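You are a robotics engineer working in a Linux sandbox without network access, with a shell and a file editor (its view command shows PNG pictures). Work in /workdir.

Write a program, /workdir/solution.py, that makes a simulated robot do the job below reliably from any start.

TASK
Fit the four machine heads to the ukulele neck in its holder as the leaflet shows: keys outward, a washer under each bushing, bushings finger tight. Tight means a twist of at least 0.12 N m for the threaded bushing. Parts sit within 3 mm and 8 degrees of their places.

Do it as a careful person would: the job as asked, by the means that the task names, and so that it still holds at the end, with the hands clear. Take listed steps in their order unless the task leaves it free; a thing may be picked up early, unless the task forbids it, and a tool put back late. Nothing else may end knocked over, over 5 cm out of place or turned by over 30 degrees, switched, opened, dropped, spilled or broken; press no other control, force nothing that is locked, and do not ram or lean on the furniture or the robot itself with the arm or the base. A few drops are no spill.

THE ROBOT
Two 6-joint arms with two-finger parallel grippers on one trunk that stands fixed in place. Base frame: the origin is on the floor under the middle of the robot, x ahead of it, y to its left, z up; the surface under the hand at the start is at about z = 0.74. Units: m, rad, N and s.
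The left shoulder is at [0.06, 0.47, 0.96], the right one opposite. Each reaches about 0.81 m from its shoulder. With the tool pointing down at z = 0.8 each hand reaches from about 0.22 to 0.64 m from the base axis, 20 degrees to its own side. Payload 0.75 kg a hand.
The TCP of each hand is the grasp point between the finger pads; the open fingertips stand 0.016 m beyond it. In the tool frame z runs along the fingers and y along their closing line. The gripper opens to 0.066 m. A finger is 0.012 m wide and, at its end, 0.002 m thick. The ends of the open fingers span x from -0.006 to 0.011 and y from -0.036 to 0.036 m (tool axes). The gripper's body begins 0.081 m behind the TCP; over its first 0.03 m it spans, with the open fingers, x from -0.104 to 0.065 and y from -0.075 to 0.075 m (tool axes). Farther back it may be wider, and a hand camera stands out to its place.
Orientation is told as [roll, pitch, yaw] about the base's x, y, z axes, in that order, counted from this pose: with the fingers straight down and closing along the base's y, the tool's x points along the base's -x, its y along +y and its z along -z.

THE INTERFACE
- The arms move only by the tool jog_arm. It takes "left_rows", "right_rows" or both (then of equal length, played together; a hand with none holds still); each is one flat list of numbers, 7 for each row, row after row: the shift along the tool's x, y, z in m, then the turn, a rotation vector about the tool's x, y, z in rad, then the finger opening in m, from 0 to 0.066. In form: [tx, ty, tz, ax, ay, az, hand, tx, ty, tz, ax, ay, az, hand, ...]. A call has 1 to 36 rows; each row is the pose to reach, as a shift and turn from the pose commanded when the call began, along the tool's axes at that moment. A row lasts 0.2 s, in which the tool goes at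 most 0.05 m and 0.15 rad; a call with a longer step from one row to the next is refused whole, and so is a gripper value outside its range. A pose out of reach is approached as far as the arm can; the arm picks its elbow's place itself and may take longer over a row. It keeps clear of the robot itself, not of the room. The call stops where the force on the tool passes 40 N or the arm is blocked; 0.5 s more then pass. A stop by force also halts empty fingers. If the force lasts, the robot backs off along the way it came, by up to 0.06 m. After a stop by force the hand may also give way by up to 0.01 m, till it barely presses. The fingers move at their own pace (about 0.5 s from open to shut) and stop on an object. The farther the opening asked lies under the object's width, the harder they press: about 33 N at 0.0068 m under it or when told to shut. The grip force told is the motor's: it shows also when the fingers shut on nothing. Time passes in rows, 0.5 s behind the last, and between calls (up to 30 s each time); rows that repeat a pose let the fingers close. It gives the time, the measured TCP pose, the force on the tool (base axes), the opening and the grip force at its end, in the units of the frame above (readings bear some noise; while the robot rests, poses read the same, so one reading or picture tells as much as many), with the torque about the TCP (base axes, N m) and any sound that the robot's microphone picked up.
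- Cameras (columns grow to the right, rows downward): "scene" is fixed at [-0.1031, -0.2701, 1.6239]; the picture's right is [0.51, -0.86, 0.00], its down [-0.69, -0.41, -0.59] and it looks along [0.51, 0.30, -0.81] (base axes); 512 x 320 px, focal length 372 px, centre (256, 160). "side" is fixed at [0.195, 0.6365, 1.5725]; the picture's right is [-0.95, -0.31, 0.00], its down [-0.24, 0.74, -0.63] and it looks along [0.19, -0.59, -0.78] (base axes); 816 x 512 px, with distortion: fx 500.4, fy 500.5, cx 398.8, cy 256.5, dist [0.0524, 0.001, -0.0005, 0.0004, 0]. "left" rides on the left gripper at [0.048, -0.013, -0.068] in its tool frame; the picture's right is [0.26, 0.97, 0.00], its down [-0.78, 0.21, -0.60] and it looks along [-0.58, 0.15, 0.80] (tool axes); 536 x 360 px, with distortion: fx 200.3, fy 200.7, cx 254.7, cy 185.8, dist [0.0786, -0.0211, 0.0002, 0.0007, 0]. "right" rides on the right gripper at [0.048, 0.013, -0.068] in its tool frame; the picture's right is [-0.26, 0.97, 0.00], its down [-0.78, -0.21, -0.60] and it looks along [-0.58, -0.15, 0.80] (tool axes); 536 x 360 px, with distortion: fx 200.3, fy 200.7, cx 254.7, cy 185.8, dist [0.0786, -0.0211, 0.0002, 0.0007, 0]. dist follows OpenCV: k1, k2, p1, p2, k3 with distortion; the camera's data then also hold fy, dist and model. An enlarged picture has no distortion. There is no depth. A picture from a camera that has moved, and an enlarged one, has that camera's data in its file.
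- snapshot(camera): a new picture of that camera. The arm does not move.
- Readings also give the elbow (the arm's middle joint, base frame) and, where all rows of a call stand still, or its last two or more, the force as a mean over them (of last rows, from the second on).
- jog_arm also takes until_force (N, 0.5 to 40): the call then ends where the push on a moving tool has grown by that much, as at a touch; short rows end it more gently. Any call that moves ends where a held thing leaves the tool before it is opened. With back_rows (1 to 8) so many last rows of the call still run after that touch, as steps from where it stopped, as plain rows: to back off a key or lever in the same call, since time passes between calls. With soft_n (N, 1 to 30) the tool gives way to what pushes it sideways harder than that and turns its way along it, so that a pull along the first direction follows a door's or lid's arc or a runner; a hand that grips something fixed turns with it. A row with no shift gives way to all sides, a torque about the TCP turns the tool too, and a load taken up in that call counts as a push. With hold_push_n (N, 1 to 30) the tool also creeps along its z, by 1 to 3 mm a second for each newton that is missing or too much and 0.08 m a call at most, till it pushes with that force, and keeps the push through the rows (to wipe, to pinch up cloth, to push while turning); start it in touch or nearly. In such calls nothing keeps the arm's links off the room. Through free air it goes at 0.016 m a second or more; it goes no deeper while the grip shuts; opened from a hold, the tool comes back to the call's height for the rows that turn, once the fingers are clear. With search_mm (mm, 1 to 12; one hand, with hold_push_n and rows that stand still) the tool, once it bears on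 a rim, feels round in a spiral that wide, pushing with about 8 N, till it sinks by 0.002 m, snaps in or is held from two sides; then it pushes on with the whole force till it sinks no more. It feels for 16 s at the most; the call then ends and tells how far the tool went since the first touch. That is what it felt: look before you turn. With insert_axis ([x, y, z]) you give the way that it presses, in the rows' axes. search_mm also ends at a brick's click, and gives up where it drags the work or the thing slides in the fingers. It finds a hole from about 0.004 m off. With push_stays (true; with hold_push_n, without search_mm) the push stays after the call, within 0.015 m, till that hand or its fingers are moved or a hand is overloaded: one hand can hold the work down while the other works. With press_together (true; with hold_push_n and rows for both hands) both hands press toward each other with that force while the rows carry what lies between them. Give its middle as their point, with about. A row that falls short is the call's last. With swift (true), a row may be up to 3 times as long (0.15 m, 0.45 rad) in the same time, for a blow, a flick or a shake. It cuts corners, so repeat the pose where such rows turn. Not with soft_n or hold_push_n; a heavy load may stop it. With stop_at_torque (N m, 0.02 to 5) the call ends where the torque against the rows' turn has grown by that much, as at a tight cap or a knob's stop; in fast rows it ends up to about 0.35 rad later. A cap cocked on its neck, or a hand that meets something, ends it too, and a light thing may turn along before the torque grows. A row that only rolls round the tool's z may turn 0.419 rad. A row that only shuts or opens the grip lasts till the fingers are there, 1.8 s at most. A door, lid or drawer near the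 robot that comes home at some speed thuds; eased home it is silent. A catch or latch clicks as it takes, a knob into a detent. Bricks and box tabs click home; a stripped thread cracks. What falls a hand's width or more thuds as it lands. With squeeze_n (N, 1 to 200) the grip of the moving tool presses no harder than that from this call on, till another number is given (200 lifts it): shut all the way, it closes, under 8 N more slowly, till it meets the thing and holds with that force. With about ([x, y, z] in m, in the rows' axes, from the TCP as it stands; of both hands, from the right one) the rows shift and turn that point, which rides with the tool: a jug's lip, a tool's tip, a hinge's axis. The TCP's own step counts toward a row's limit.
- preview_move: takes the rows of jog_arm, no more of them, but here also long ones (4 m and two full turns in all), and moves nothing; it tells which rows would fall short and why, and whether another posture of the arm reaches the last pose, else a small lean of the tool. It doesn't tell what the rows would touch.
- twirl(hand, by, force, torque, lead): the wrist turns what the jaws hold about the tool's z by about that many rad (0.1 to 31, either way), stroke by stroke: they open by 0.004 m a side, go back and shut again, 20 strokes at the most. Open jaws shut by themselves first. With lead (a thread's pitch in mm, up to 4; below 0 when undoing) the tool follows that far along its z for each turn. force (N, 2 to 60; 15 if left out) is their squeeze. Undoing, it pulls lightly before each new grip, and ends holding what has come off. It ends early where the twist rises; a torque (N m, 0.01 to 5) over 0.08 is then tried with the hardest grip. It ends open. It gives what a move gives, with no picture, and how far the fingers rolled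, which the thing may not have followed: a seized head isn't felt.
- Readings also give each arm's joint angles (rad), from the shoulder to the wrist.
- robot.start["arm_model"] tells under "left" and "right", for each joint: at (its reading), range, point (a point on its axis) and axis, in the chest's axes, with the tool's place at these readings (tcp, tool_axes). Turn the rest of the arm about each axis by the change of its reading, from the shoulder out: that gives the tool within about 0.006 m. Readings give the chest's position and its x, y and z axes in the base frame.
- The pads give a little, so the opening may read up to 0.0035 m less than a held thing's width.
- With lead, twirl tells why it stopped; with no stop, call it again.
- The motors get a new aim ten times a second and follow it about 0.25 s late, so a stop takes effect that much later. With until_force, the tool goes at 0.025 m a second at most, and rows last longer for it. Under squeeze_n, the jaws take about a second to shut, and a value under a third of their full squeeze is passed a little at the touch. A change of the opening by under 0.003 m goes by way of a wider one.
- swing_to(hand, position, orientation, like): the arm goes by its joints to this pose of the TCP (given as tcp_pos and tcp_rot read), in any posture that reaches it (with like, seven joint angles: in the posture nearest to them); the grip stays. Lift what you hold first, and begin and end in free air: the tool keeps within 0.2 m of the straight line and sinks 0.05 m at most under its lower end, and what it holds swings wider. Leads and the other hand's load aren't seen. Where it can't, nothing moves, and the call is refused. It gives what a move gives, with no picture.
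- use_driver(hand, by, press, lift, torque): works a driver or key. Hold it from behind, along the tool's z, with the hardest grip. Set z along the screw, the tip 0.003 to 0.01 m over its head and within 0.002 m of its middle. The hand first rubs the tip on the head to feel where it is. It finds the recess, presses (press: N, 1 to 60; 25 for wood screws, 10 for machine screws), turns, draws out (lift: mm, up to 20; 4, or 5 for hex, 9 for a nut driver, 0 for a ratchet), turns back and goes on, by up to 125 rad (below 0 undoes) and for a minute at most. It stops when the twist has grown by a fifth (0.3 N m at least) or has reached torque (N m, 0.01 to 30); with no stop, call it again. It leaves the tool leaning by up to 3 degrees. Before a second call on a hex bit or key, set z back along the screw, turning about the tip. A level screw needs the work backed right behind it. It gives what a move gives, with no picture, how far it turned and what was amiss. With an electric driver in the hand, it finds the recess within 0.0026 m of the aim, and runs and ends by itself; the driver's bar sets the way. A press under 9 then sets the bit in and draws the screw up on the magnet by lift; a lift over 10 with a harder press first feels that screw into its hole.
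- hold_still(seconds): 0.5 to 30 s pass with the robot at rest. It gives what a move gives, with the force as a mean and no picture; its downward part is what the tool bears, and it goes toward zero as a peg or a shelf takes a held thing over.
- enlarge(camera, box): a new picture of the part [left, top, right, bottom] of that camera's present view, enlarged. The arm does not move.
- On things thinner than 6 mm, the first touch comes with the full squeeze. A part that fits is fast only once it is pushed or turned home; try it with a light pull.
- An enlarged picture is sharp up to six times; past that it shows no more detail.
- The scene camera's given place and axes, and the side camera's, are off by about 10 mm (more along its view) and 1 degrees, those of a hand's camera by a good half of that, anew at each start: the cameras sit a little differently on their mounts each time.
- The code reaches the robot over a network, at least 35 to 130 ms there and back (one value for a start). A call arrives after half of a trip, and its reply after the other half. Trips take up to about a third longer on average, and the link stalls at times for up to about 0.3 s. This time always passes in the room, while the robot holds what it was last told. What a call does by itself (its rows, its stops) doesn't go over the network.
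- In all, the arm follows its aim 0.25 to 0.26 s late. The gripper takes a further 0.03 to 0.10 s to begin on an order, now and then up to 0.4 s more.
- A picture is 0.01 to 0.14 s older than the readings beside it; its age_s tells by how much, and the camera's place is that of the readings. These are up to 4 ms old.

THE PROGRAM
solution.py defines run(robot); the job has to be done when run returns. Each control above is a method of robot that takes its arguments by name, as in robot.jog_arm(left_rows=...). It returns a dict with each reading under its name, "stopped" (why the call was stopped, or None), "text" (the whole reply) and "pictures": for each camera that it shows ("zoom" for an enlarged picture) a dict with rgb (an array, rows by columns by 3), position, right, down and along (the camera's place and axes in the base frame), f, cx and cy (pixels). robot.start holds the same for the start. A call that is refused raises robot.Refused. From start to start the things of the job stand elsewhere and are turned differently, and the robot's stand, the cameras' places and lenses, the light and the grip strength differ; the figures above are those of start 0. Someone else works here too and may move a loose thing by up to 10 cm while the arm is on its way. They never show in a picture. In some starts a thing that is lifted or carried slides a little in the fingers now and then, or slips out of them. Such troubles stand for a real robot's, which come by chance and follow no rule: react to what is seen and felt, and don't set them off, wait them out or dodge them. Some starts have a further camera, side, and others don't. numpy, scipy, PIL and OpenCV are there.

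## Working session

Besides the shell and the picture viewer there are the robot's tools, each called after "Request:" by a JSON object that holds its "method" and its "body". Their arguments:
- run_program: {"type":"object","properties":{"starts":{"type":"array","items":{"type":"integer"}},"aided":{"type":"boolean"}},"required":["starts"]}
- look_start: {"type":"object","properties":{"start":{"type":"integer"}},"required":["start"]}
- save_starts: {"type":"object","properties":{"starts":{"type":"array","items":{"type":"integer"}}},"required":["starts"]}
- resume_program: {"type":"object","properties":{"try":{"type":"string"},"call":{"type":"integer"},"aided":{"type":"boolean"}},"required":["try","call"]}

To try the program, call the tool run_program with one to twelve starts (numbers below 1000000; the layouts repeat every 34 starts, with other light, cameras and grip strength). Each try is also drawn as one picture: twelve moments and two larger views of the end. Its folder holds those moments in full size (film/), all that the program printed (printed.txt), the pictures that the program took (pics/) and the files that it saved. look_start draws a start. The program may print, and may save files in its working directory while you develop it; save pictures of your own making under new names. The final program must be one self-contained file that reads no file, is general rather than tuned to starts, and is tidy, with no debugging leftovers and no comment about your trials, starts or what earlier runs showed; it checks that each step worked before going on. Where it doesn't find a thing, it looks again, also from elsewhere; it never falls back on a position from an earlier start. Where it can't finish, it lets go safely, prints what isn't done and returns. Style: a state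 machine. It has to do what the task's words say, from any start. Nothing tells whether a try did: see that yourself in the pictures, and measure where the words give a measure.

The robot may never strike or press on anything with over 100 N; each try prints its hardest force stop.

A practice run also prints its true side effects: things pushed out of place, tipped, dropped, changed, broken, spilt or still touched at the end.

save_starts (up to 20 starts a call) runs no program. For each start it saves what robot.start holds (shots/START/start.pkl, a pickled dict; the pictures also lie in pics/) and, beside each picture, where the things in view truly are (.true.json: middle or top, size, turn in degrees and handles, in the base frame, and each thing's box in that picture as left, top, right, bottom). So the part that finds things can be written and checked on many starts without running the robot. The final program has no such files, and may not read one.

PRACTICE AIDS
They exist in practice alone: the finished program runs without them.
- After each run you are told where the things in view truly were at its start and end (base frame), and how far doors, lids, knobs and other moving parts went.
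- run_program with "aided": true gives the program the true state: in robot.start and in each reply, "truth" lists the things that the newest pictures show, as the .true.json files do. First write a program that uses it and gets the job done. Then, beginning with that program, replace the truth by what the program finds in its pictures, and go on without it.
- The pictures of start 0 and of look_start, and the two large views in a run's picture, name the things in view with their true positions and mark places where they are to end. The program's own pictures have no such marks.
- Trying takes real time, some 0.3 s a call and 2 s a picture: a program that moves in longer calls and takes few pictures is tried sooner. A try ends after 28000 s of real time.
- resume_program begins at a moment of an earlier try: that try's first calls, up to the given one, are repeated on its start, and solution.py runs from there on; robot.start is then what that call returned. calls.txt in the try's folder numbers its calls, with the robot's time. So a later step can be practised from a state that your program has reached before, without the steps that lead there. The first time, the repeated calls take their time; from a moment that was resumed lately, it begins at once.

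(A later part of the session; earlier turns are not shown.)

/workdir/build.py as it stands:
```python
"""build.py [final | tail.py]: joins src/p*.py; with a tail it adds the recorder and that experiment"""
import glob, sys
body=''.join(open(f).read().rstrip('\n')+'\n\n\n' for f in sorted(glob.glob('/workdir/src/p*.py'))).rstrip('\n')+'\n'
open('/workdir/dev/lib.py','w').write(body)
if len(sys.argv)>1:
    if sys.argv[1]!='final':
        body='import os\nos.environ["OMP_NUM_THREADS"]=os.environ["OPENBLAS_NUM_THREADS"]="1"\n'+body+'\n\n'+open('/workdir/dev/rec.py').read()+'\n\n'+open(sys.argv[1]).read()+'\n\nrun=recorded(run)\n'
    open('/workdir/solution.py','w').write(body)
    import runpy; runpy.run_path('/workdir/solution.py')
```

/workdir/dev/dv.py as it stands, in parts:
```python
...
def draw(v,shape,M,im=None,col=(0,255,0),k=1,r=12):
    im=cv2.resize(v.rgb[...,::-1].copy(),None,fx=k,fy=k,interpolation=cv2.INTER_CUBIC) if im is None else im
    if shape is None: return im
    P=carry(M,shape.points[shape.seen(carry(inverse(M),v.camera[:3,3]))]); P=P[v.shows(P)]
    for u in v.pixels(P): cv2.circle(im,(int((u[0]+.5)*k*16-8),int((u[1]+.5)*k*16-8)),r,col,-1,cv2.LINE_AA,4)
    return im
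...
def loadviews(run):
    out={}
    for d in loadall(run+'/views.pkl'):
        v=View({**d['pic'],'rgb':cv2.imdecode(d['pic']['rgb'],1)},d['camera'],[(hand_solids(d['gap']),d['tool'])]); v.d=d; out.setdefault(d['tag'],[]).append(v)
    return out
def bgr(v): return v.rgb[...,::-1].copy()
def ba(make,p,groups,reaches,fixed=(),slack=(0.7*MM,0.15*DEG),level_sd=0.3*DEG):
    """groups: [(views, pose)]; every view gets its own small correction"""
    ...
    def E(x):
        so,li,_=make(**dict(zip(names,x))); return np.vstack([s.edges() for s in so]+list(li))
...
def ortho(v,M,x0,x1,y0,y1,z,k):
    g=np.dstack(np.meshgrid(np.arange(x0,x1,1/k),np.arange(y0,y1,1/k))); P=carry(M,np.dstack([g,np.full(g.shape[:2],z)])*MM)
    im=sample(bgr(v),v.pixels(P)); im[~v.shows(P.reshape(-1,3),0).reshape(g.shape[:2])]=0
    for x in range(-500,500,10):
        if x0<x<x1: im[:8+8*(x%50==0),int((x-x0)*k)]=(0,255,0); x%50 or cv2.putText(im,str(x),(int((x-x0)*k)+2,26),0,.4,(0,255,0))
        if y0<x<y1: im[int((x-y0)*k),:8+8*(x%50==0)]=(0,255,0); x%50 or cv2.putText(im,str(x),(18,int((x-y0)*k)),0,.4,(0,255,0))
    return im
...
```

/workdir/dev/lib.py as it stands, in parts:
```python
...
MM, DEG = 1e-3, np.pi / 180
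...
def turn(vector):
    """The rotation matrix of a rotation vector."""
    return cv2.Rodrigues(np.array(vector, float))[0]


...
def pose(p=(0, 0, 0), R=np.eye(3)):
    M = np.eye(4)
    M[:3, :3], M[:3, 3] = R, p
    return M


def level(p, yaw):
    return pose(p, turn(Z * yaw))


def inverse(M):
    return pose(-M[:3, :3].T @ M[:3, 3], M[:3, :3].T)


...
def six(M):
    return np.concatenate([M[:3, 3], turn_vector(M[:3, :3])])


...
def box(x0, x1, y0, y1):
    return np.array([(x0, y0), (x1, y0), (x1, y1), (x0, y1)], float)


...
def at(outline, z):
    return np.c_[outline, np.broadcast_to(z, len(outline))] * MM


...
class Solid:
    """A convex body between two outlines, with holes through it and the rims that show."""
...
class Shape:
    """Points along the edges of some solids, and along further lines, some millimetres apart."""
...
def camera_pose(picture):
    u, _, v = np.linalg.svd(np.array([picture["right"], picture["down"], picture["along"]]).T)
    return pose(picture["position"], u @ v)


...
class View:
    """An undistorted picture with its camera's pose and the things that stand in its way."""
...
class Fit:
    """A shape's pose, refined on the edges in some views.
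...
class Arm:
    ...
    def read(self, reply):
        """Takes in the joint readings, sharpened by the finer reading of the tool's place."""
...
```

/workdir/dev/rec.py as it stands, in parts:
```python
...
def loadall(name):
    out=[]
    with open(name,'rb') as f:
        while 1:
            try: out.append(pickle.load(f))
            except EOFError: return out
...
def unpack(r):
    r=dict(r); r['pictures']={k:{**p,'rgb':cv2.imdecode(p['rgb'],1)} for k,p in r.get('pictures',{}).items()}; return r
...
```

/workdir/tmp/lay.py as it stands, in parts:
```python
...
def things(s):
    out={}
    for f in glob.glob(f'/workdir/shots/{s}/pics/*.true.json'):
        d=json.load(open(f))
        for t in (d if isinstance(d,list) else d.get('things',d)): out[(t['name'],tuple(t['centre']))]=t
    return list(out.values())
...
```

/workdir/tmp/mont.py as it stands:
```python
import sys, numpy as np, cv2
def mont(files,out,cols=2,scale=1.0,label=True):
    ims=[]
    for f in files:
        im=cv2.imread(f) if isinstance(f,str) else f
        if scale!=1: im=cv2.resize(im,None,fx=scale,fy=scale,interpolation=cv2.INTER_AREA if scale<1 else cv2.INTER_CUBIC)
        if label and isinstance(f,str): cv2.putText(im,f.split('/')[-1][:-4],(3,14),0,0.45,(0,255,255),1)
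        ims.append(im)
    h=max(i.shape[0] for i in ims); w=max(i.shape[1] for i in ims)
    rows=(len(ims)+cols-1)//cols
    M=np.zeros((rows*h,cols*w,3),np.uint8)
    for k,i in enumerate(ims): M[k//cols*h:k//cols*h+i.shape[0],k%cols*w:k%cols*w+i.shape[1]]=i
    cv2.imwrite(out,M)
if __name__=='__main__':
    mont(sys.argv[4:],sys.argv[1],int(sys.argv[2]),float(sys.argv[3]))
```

View /workdir/tmp/a.png

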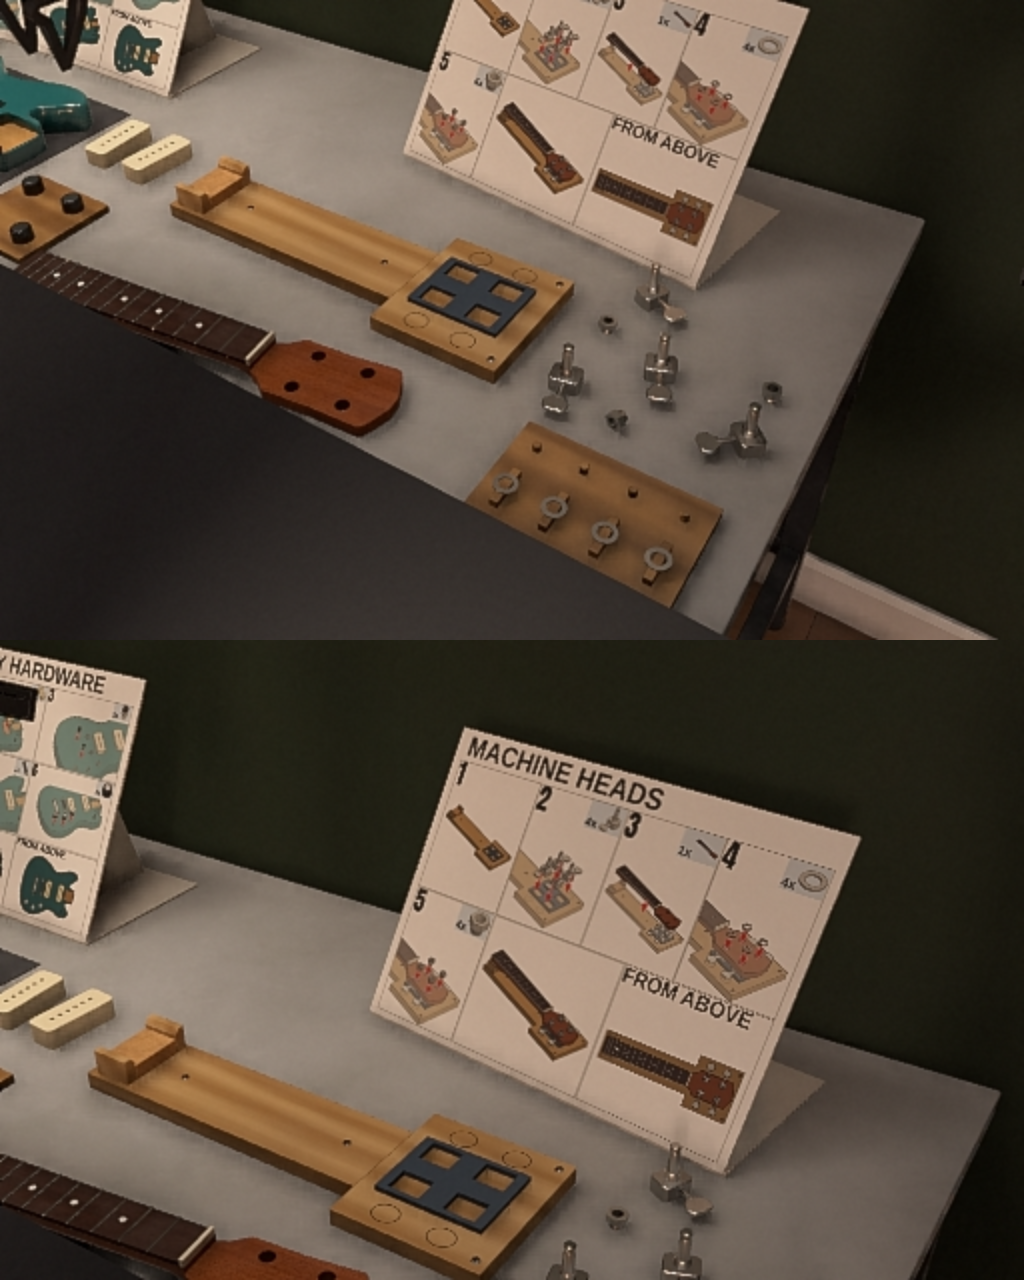

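```bash
cd /workdir && cat > tmp/s2.py <<'E'
exec(open('dev/dv.py').read())
import glob
S=[2,3,4,5,10,12,15,16,41,42,47,52]
D={}
for s in S:
    L=loadall('runs/027_start%d/rec.pkl'%s)
    D[s]=[unpack(r)['pictures']['zoom'] for n,k,r in L if n=='enlarge']
pickle.dump(D,open('tmp/tiles.pkl','wb'))
cv2.imwrite('tmp/a.png',np.vstack([np.hstack([D[s][0]['rgb'][...,::-1] for s in S[i:i+3]]) for i in range(0,12,3)]))
cv2.imwrite('tmp/b.png',np.vstack([np.hstack([cv2.resize(D[s][14]['rgb'][...,::-1],(512,320),interpolation=cv2.INTER_AREA) for s in S[i:i+3]]) for i in range(0,12,3)]))
E
python3 tmp/s2.py
```

```text
(no output)
```

View /workdir/tmp/a.png

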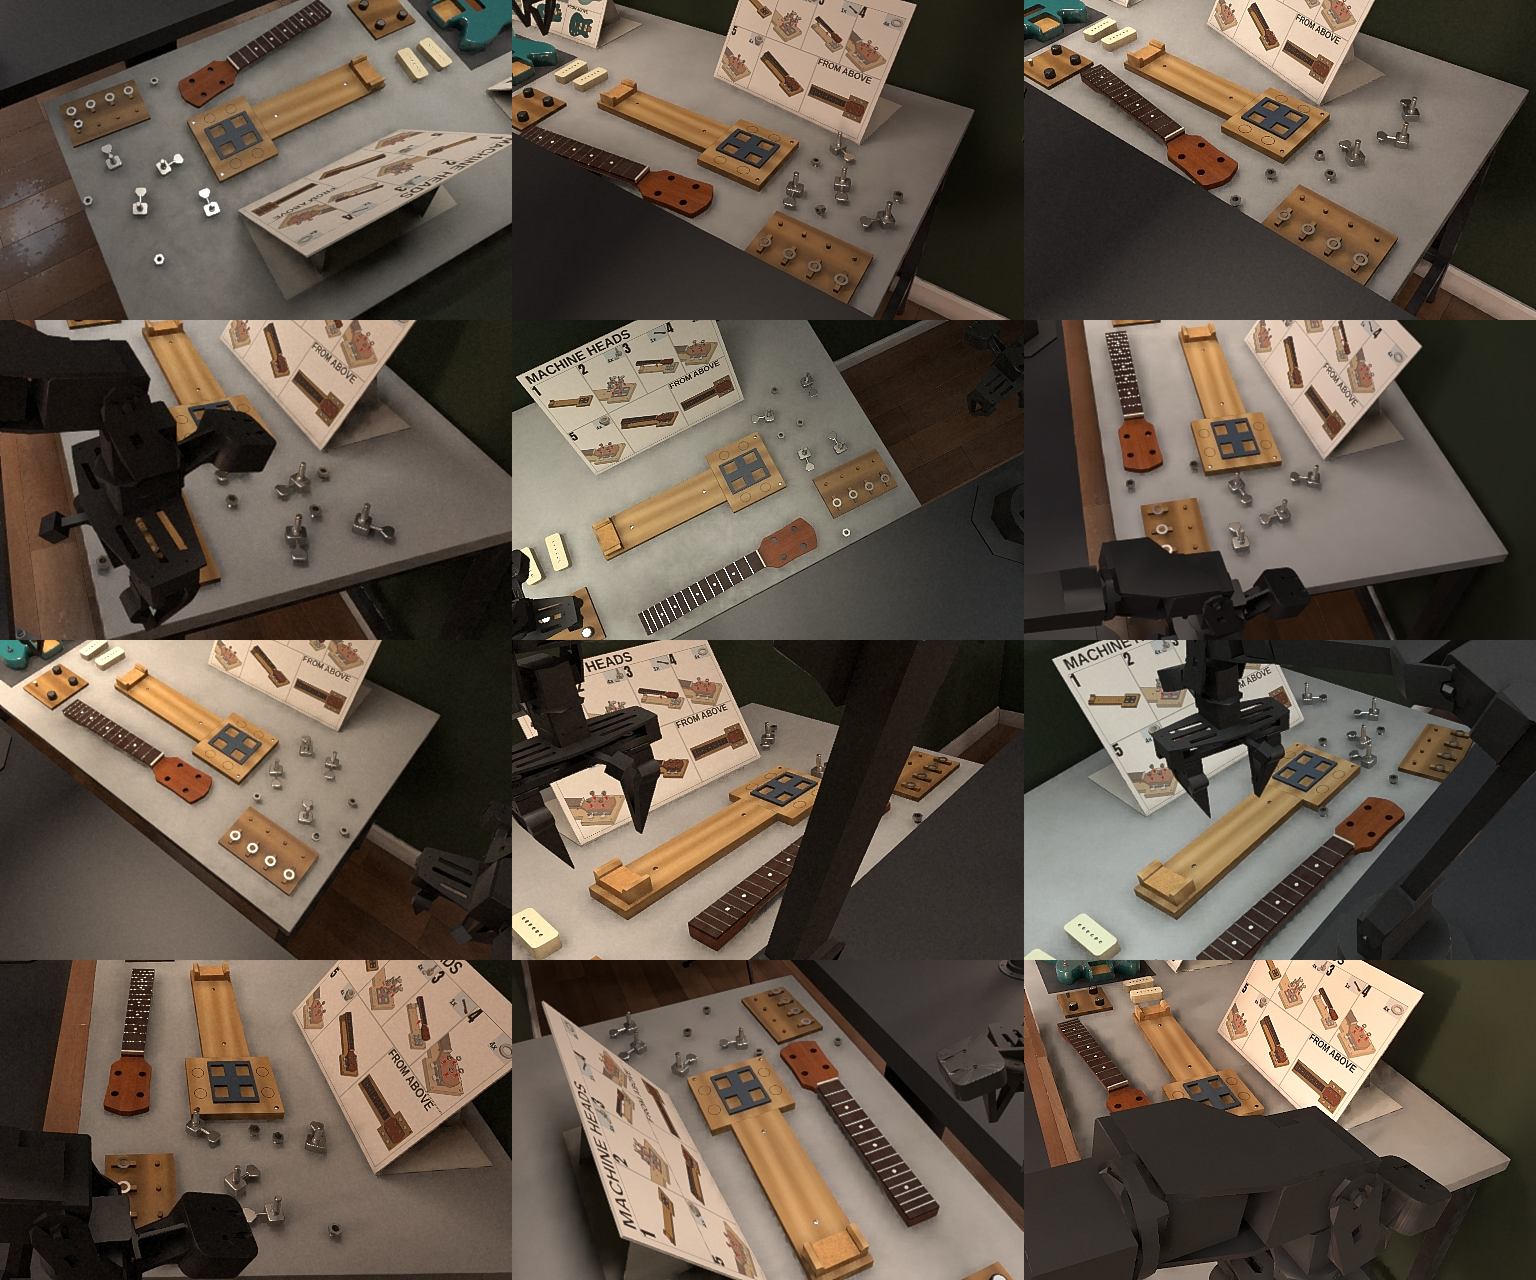

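View /workdir/tmp/b.png

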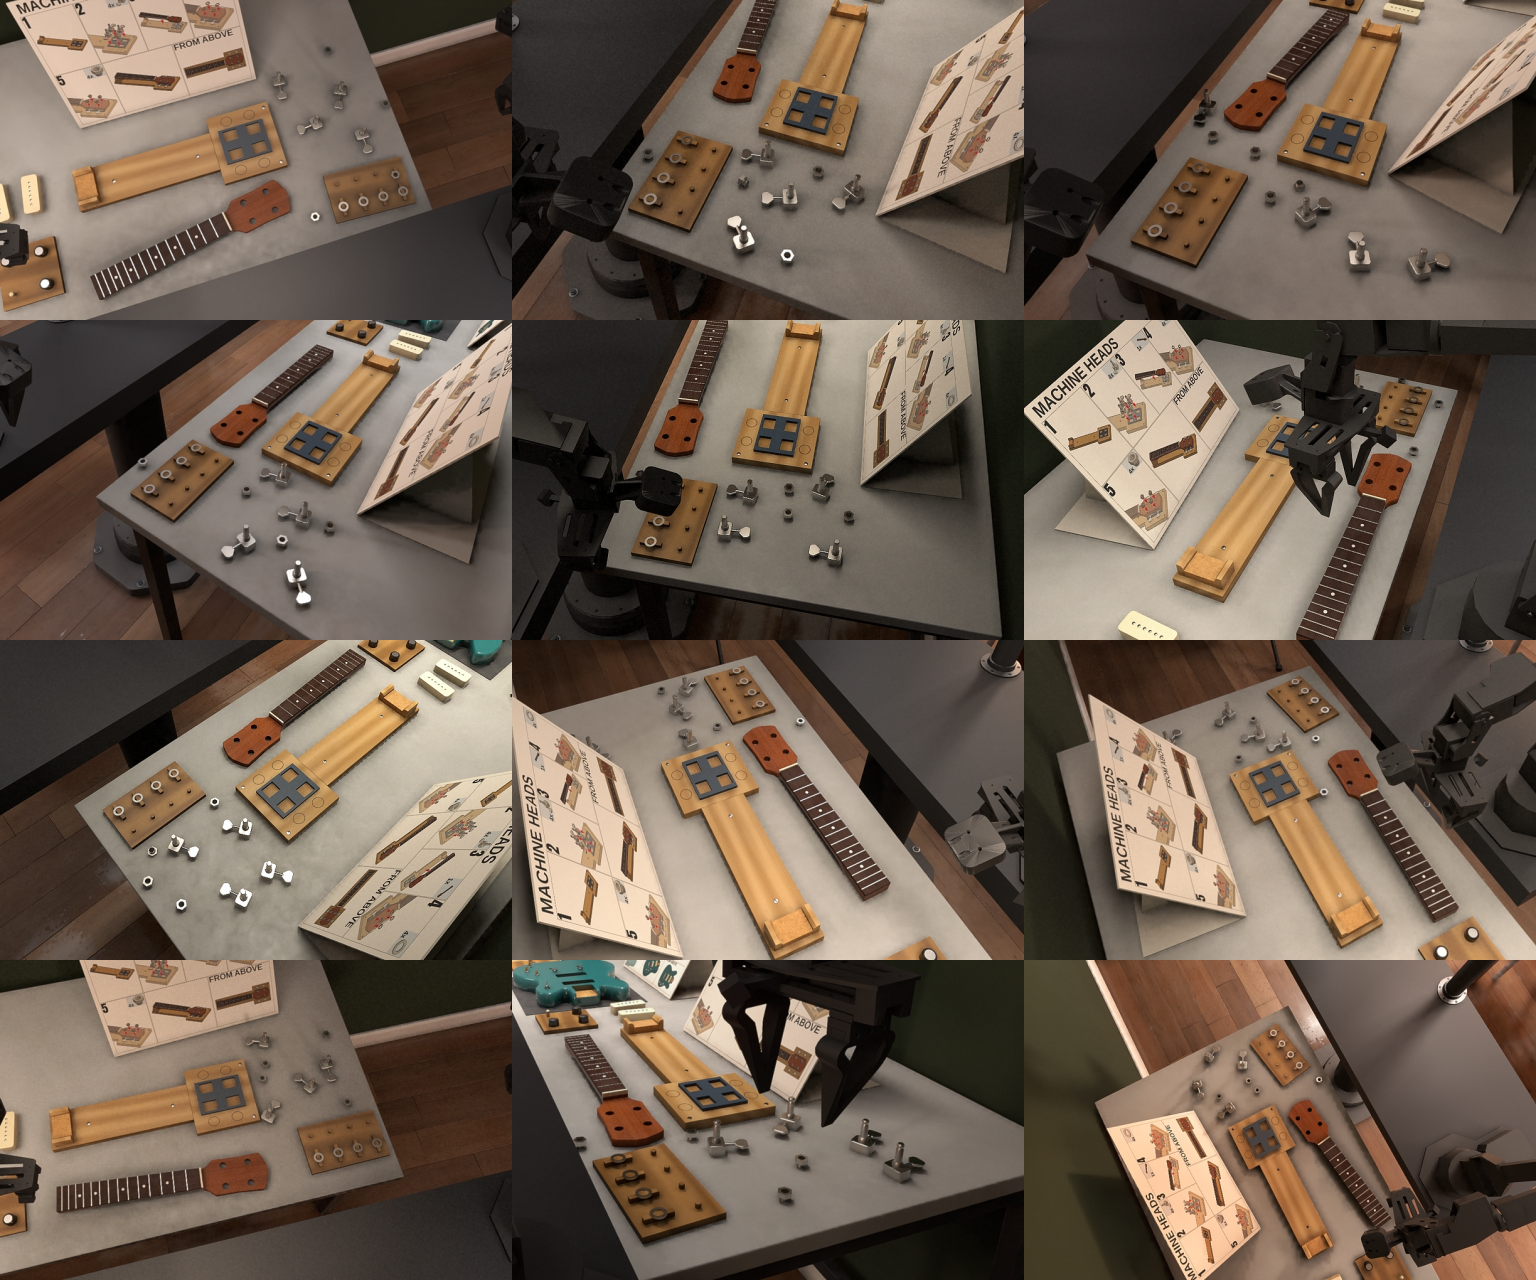

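```bash
cd /workdir && cat > tmp/s3.py <<'E'
exec(open('dev/dv.py').read())
from lay import things
D=pickle.load(open('tmp/tiles.pkl','rb'))
def make(w=210.,y0=-96.5,y1=15.,h=263.):
    lo=at(box(-w,w,y0,y0+3),0); up=at(box(-w,w,y1,y1+3),h)
    return [Solid(lo,up)],[],3
ims=[];groups=[]
for s,k in ((3,1),(3,15),(10,1),(10,15),(2,1),(2,15),(4,1),(42,1),(5,15),(15,1),(12,15),(16,15)):
    p=D[s][k]; v=View(p,camera_pose(p)); T=things(s%34)
    t=[t for t in T if t['name']=='leaflet'][0]
    M=level((*t['centre'][:2],0.74),t['yaw']*DEG)
    sh=Shape(*make())
    ims.append(cv2.resize(draw(v,sh,M),(512,320),interpolation=cv2.INTER_AREA))
cv2.imwrite('tmp/a.png',np.vstack([np.hstack(ims[i:i+3]) for i in range(0,12,3)]))
for s in range(20):
    t=[t for t in things(s) if t['name']=='leaflet'][0]; print(s,t['centre'][:2],t['yaw'],t['size'],end=' | ')
E
python3 tmp/s3.py
```

```text
Traceback (most recent call last):
  File "/workdir/tmp/s3.py", line 10, in <module>
    t=[t for t in T if t['name']=='leaflet'][0]
      ~~~~~~~~~~~~~~~~~~~~~~~~~~~~~~~~~~~~~~^^^
IndexError: list index out of range
```

View /workdir/tmp/a.png

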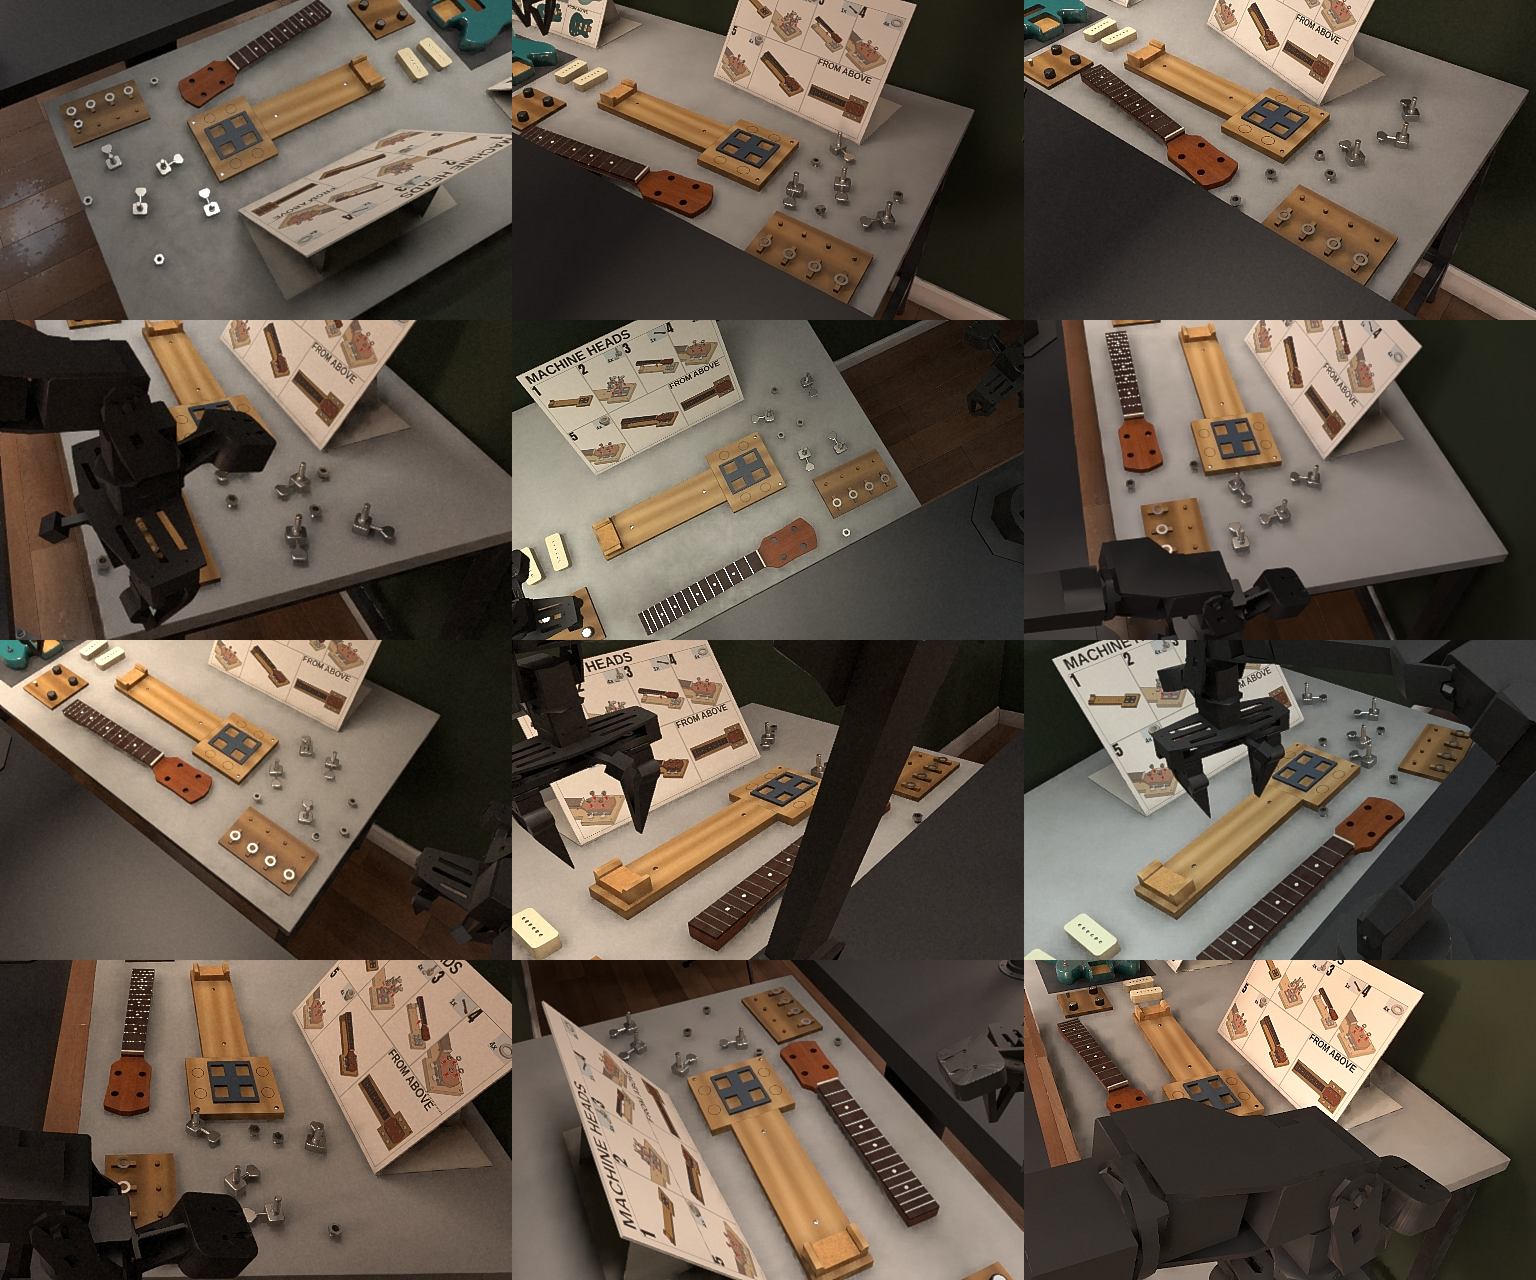

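```bash
cd /workdir && cat > tmp/s3.py <<'E'
exec(open('dev/dv.py').read())
from lay import things
D=pickle.load(open('tmp/tiles.pkl','rb'))
def make(w=210.,y0=-96.5,y1=15.,h=263.):
    lo=at(box(-w,w,y0,y0+3),0); up=at(box(-w,w,y1,y1+3),h)
    return [Solid(lo,up)],[],3
ims=[];groups=[]
for s in D:
  for k in (1,15):
    p=D[s][k]; v=View(p,camera_pose(p)); T=things(s%34)
    t=[t for t in T if t['name']=='leaflet']
    if not t: continue
    t=t[0]
    M=level((*t['centre'][:2],0.74),t['yaw']*DEG)
    sh=Shape(*make())
    ims.append(cv2.resize(draw(v,sh,M),(512,320),interpolation=cv2.INTER_AREA))
cv2.imwrite('tmp/a.png',np.vstack([np.hstack(ims[i:i+3]) for i in range(0,9,3)]))
for s in range(20):
    for t in things(s):
      if t['name']=='leaflet': print(s,t['centre'][:2],t['yaw'],end=' | ')
E
python3 tmp/s3.py
```

```text
2 [0.7, 0.16] -90.0 | 3 [0.733, 0.086] -98.0 | 4 [0.709, 0.209] -106.0 | 6 [0.7, 0.081] -101.0 | 9 [0.726, 0.143] -92.0 | 10 [0.722, 0.146] -88.0 | 11 [0.718, 0.147] -89.0 | 13 [0.661, 0.178] -86.0 | 14 [0.743, 0.1] -94.0 | 16 [0.766, 0.077] -92.0 | 17 [0.748, 0.15] -87.0 | 19 [0.769, 0.079] -90.0 | 
```

View /workdir/tmp/a.png

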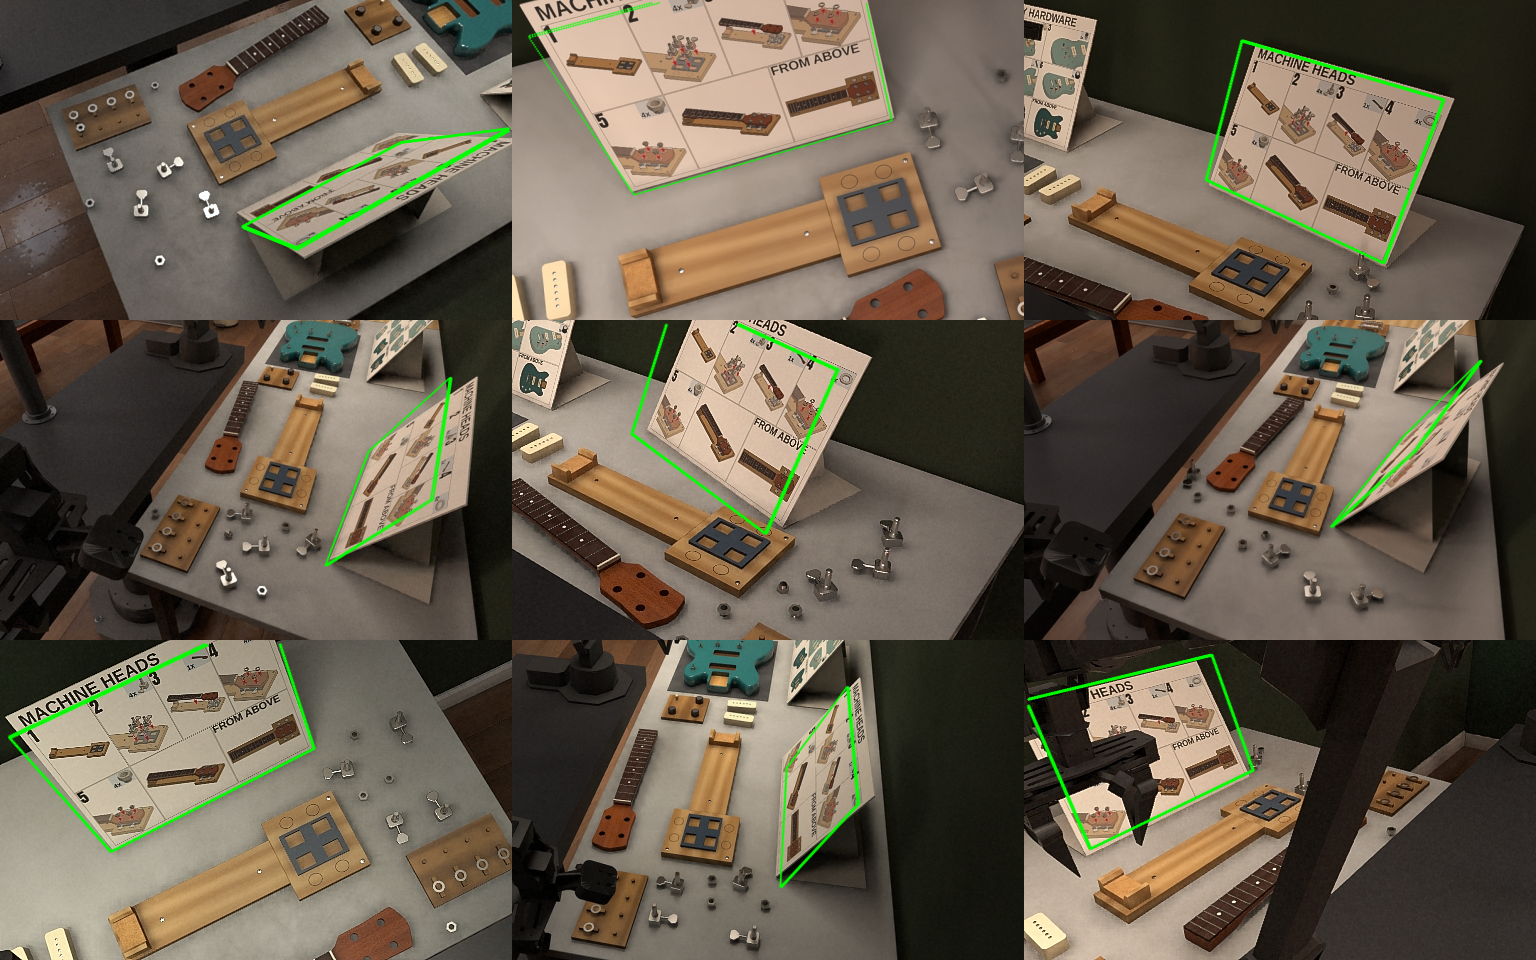

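```bash
cd /workdir && cat > tmp/s3.py <<'E'
exec(open('dev/dv.py').read())
from lay import things
D=pickle.load(open('tmp/tiles.pkl','rb'))
def make(w=210.,y0=-96.5,y1=54.,h=263.):
    lo=at(box(-w,w,y0,y0+3),0); up=at(box(-w,w,y1,y1+3),h)
    return [Solid(lo,up)],[],3
groups=[]
for s,ks in ((3,(1,15)),(4,(1,15)),(10,(1,15)),(2,(1,15))):
    t=[t for t in things(s%34) if t['name']=='leaflet'][0]
    M=level((*t['centre'][:2],0.74),t['yaw']*DEG)
    for k in ks:
        p=D[s][k]; v=View(p,camera_pose(p))
        f=Fit([v],Shape(*make()),M,[.02,.02,.01,.02,.02,.03],[40,30,30,20,20,15,10,8,6,4]); print(s,k,round(f.quality,2),fmt(inverse(M)@f.pose) if 0 else six(inverse(M)@f.pose)*[1000,1000,1000,57,57,57])
        groups.append(([v],f.pose))
p,sh,Ms,_=ba(make,dict(w=210.,y0=-96.5,y1=54.,h=263.),groups,[6,5,4,3,3],fixed=('y0','y1'),level_sd=1*DEG)
ims=[]
for i in (0,4):
    v=groups[i][0][0]; M=Ms[i][0]@pose((0,-.0965,0),turn(X*np.arctan2(p['h'],p['y1']-p['y0'])))
    ims.append(ortho(v,M,-230,230,-20,330,0,1.6))
cv2.imwrite('tmp/a.png',np.hstack(ims))
E
python3 tmp/s3.py
```

```text
3 1 0.99 [ -0.16   7.03 -15.46  -0.44  -0.18   0.5 ]
3 15 0.83 [-9.15  6.61 11.46 -0.03  1.23 -0.79]
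4 1 0.99 [ 8.6  31.6   6.18  0.95 -0.05 -0.24]
4 15 0.65 [-76.55   7.75 -23.33   1.56   3.89  -0.6 ]
10 1 0.83 [  1.62   7.44 -11.83   0.44   0.3    0.4 ]
10 15 0.69 [-57.65  17.29  24.63   1.98   4.08  -0.26]
2 1 0.68 [-23.87  -5.88 -10.65   2.99   3.18  -0.35]
2 15 0.99 [ 3.61 -5.92 21.08 -0.11 -0.06 -0.34]
good 0.76 {'w': 211.9, 'y0': -96.5, 'y1': 54.0, 'h': 263.03}
 at [740.09  84.75 724.29] z axis [ 0.62  0.56 57.29] rms [0.03 0.01 0.02 0.   0.   0.  ]
 at [741.21  97.32 748.27] z axis [ 0.01 -0.9  57.29] rms [0.01 0.06 0.06 0.   0.   0.  ]
 at [737.86 192.48 745.24] z axis [-0.66  0.6  57.29] rms [0.03 0.02 0.02 0.   0.   0.  ]
 at [739.49 294.91 708.48] z axis [-2.52 -3.76 57.12] rms [0.   0.09 0.07 0.   0.   0.  ]
 at [732.6  144.78 719.6 ] z axis [ 0.47 -0.12 57.3 ] rms [0.01 0.   0.04 0.   0.   0.  ]
 at [737.4  207.37 762.6 ] z axis [-1.67 -3.97 57.14] rms [0.   0.08 0.06 0.   0.   0.  ]
 at [692.23 188.37 719.45] z axis [-2.79 -3.15 57.15] rms [0.02 0.03 0.07 0.   0.   0.  ]
 at [698.11 157.16 752.54] z axis [ 0.48  0.23 57.3 ] rms [0.02 0.   0.04 0.   0.   0.  ]
```

View /workdir/tmp/a.png

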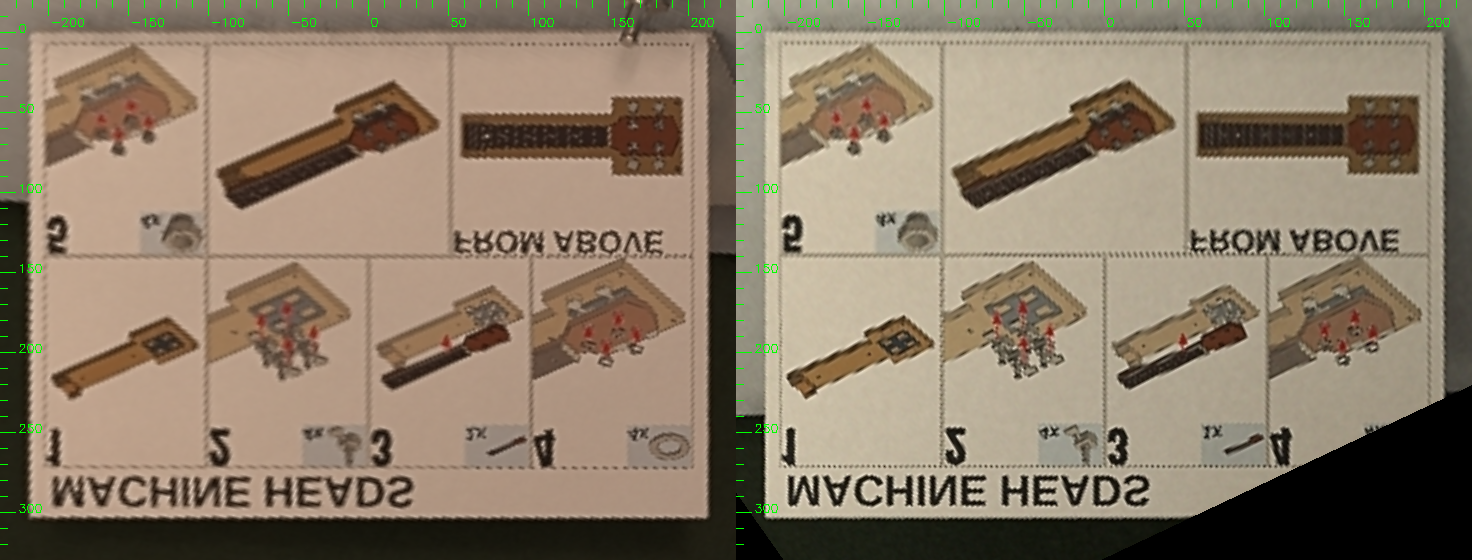

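```bash
cd /workdir && cat > tmp/s4.py <<'E'
exec(open('dev/dv.py').read())
import glob
ims=[]
for d in ['runs/018_start0','runs/009_start3','runs/009_start15']:
    L=loadall(d+'/rec.pkl'); E=[(k,unpack(r)) for n,k,r in L if n=='enlarge']
    k,r=E[0]; p=r['pictures']['zoom']; print(k,p['f'],p['cx'],p['cy'],p['position'],p['along'],r.get('left_tcp_pos'),list(r))
    ims.append(p['rgb'][...,::-1])
V=loadviews('runs/009_start3'); print({k:len(v) for k,v in V.items()})
for k in V:
    if 'leaf' in k: ims+=[bgr(v) for v in V[k]]
while len(ims)%3: ims.append(ims[0]*0)
cv2.imwrite('tmp/a.png',np.vstack([np.hstack([cv2.resize(j,(536,360)) for j in ims[i:i+3]]) for i in range(0,len(ims),3)]))
E
python3 tmp/s4.py
```

```text
{'camera': 'left', 'box': [0, 0, 536, 360]} 208.5 259.3 184.1 [0.3  0.05 1.04] [ 0.66  0.03 -0.75] None ['stopped', 'text', '1.04 times; it has an f, cx and cy of its own', 'truth', 'pictures']
{'camera': 'left', 'box': [0, 0, 536, 360]} 208.5 259.3 184.1 [0.3  0.05 1.05] [ 0.66  0.02 -0.75] None ['stopped', 'text', '1.04 times; it has an f, cx and cy of its own', 'truth', 'pictures']
{'camera': 'left', 'box': [0, 0, 536, 360]} 208.5 259.3 184.1 [0.3  0.05 1.04] [ 0.66  0.02 -0.75] None ['stopped', 'text', '1.04 times; it has an f, cx and cy of its own', 'truth', 'pictures']
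{'head': 9, 'bush0': 8, 'washer': 7, 'board': 6, 'hstock': 7, 'neckA': 7, 'neckB': 7, 'heel': 7, 'cradle': 7, 'tail': 4, 'leaflet': 6, 'platform': 2, 'hand': 3}
```

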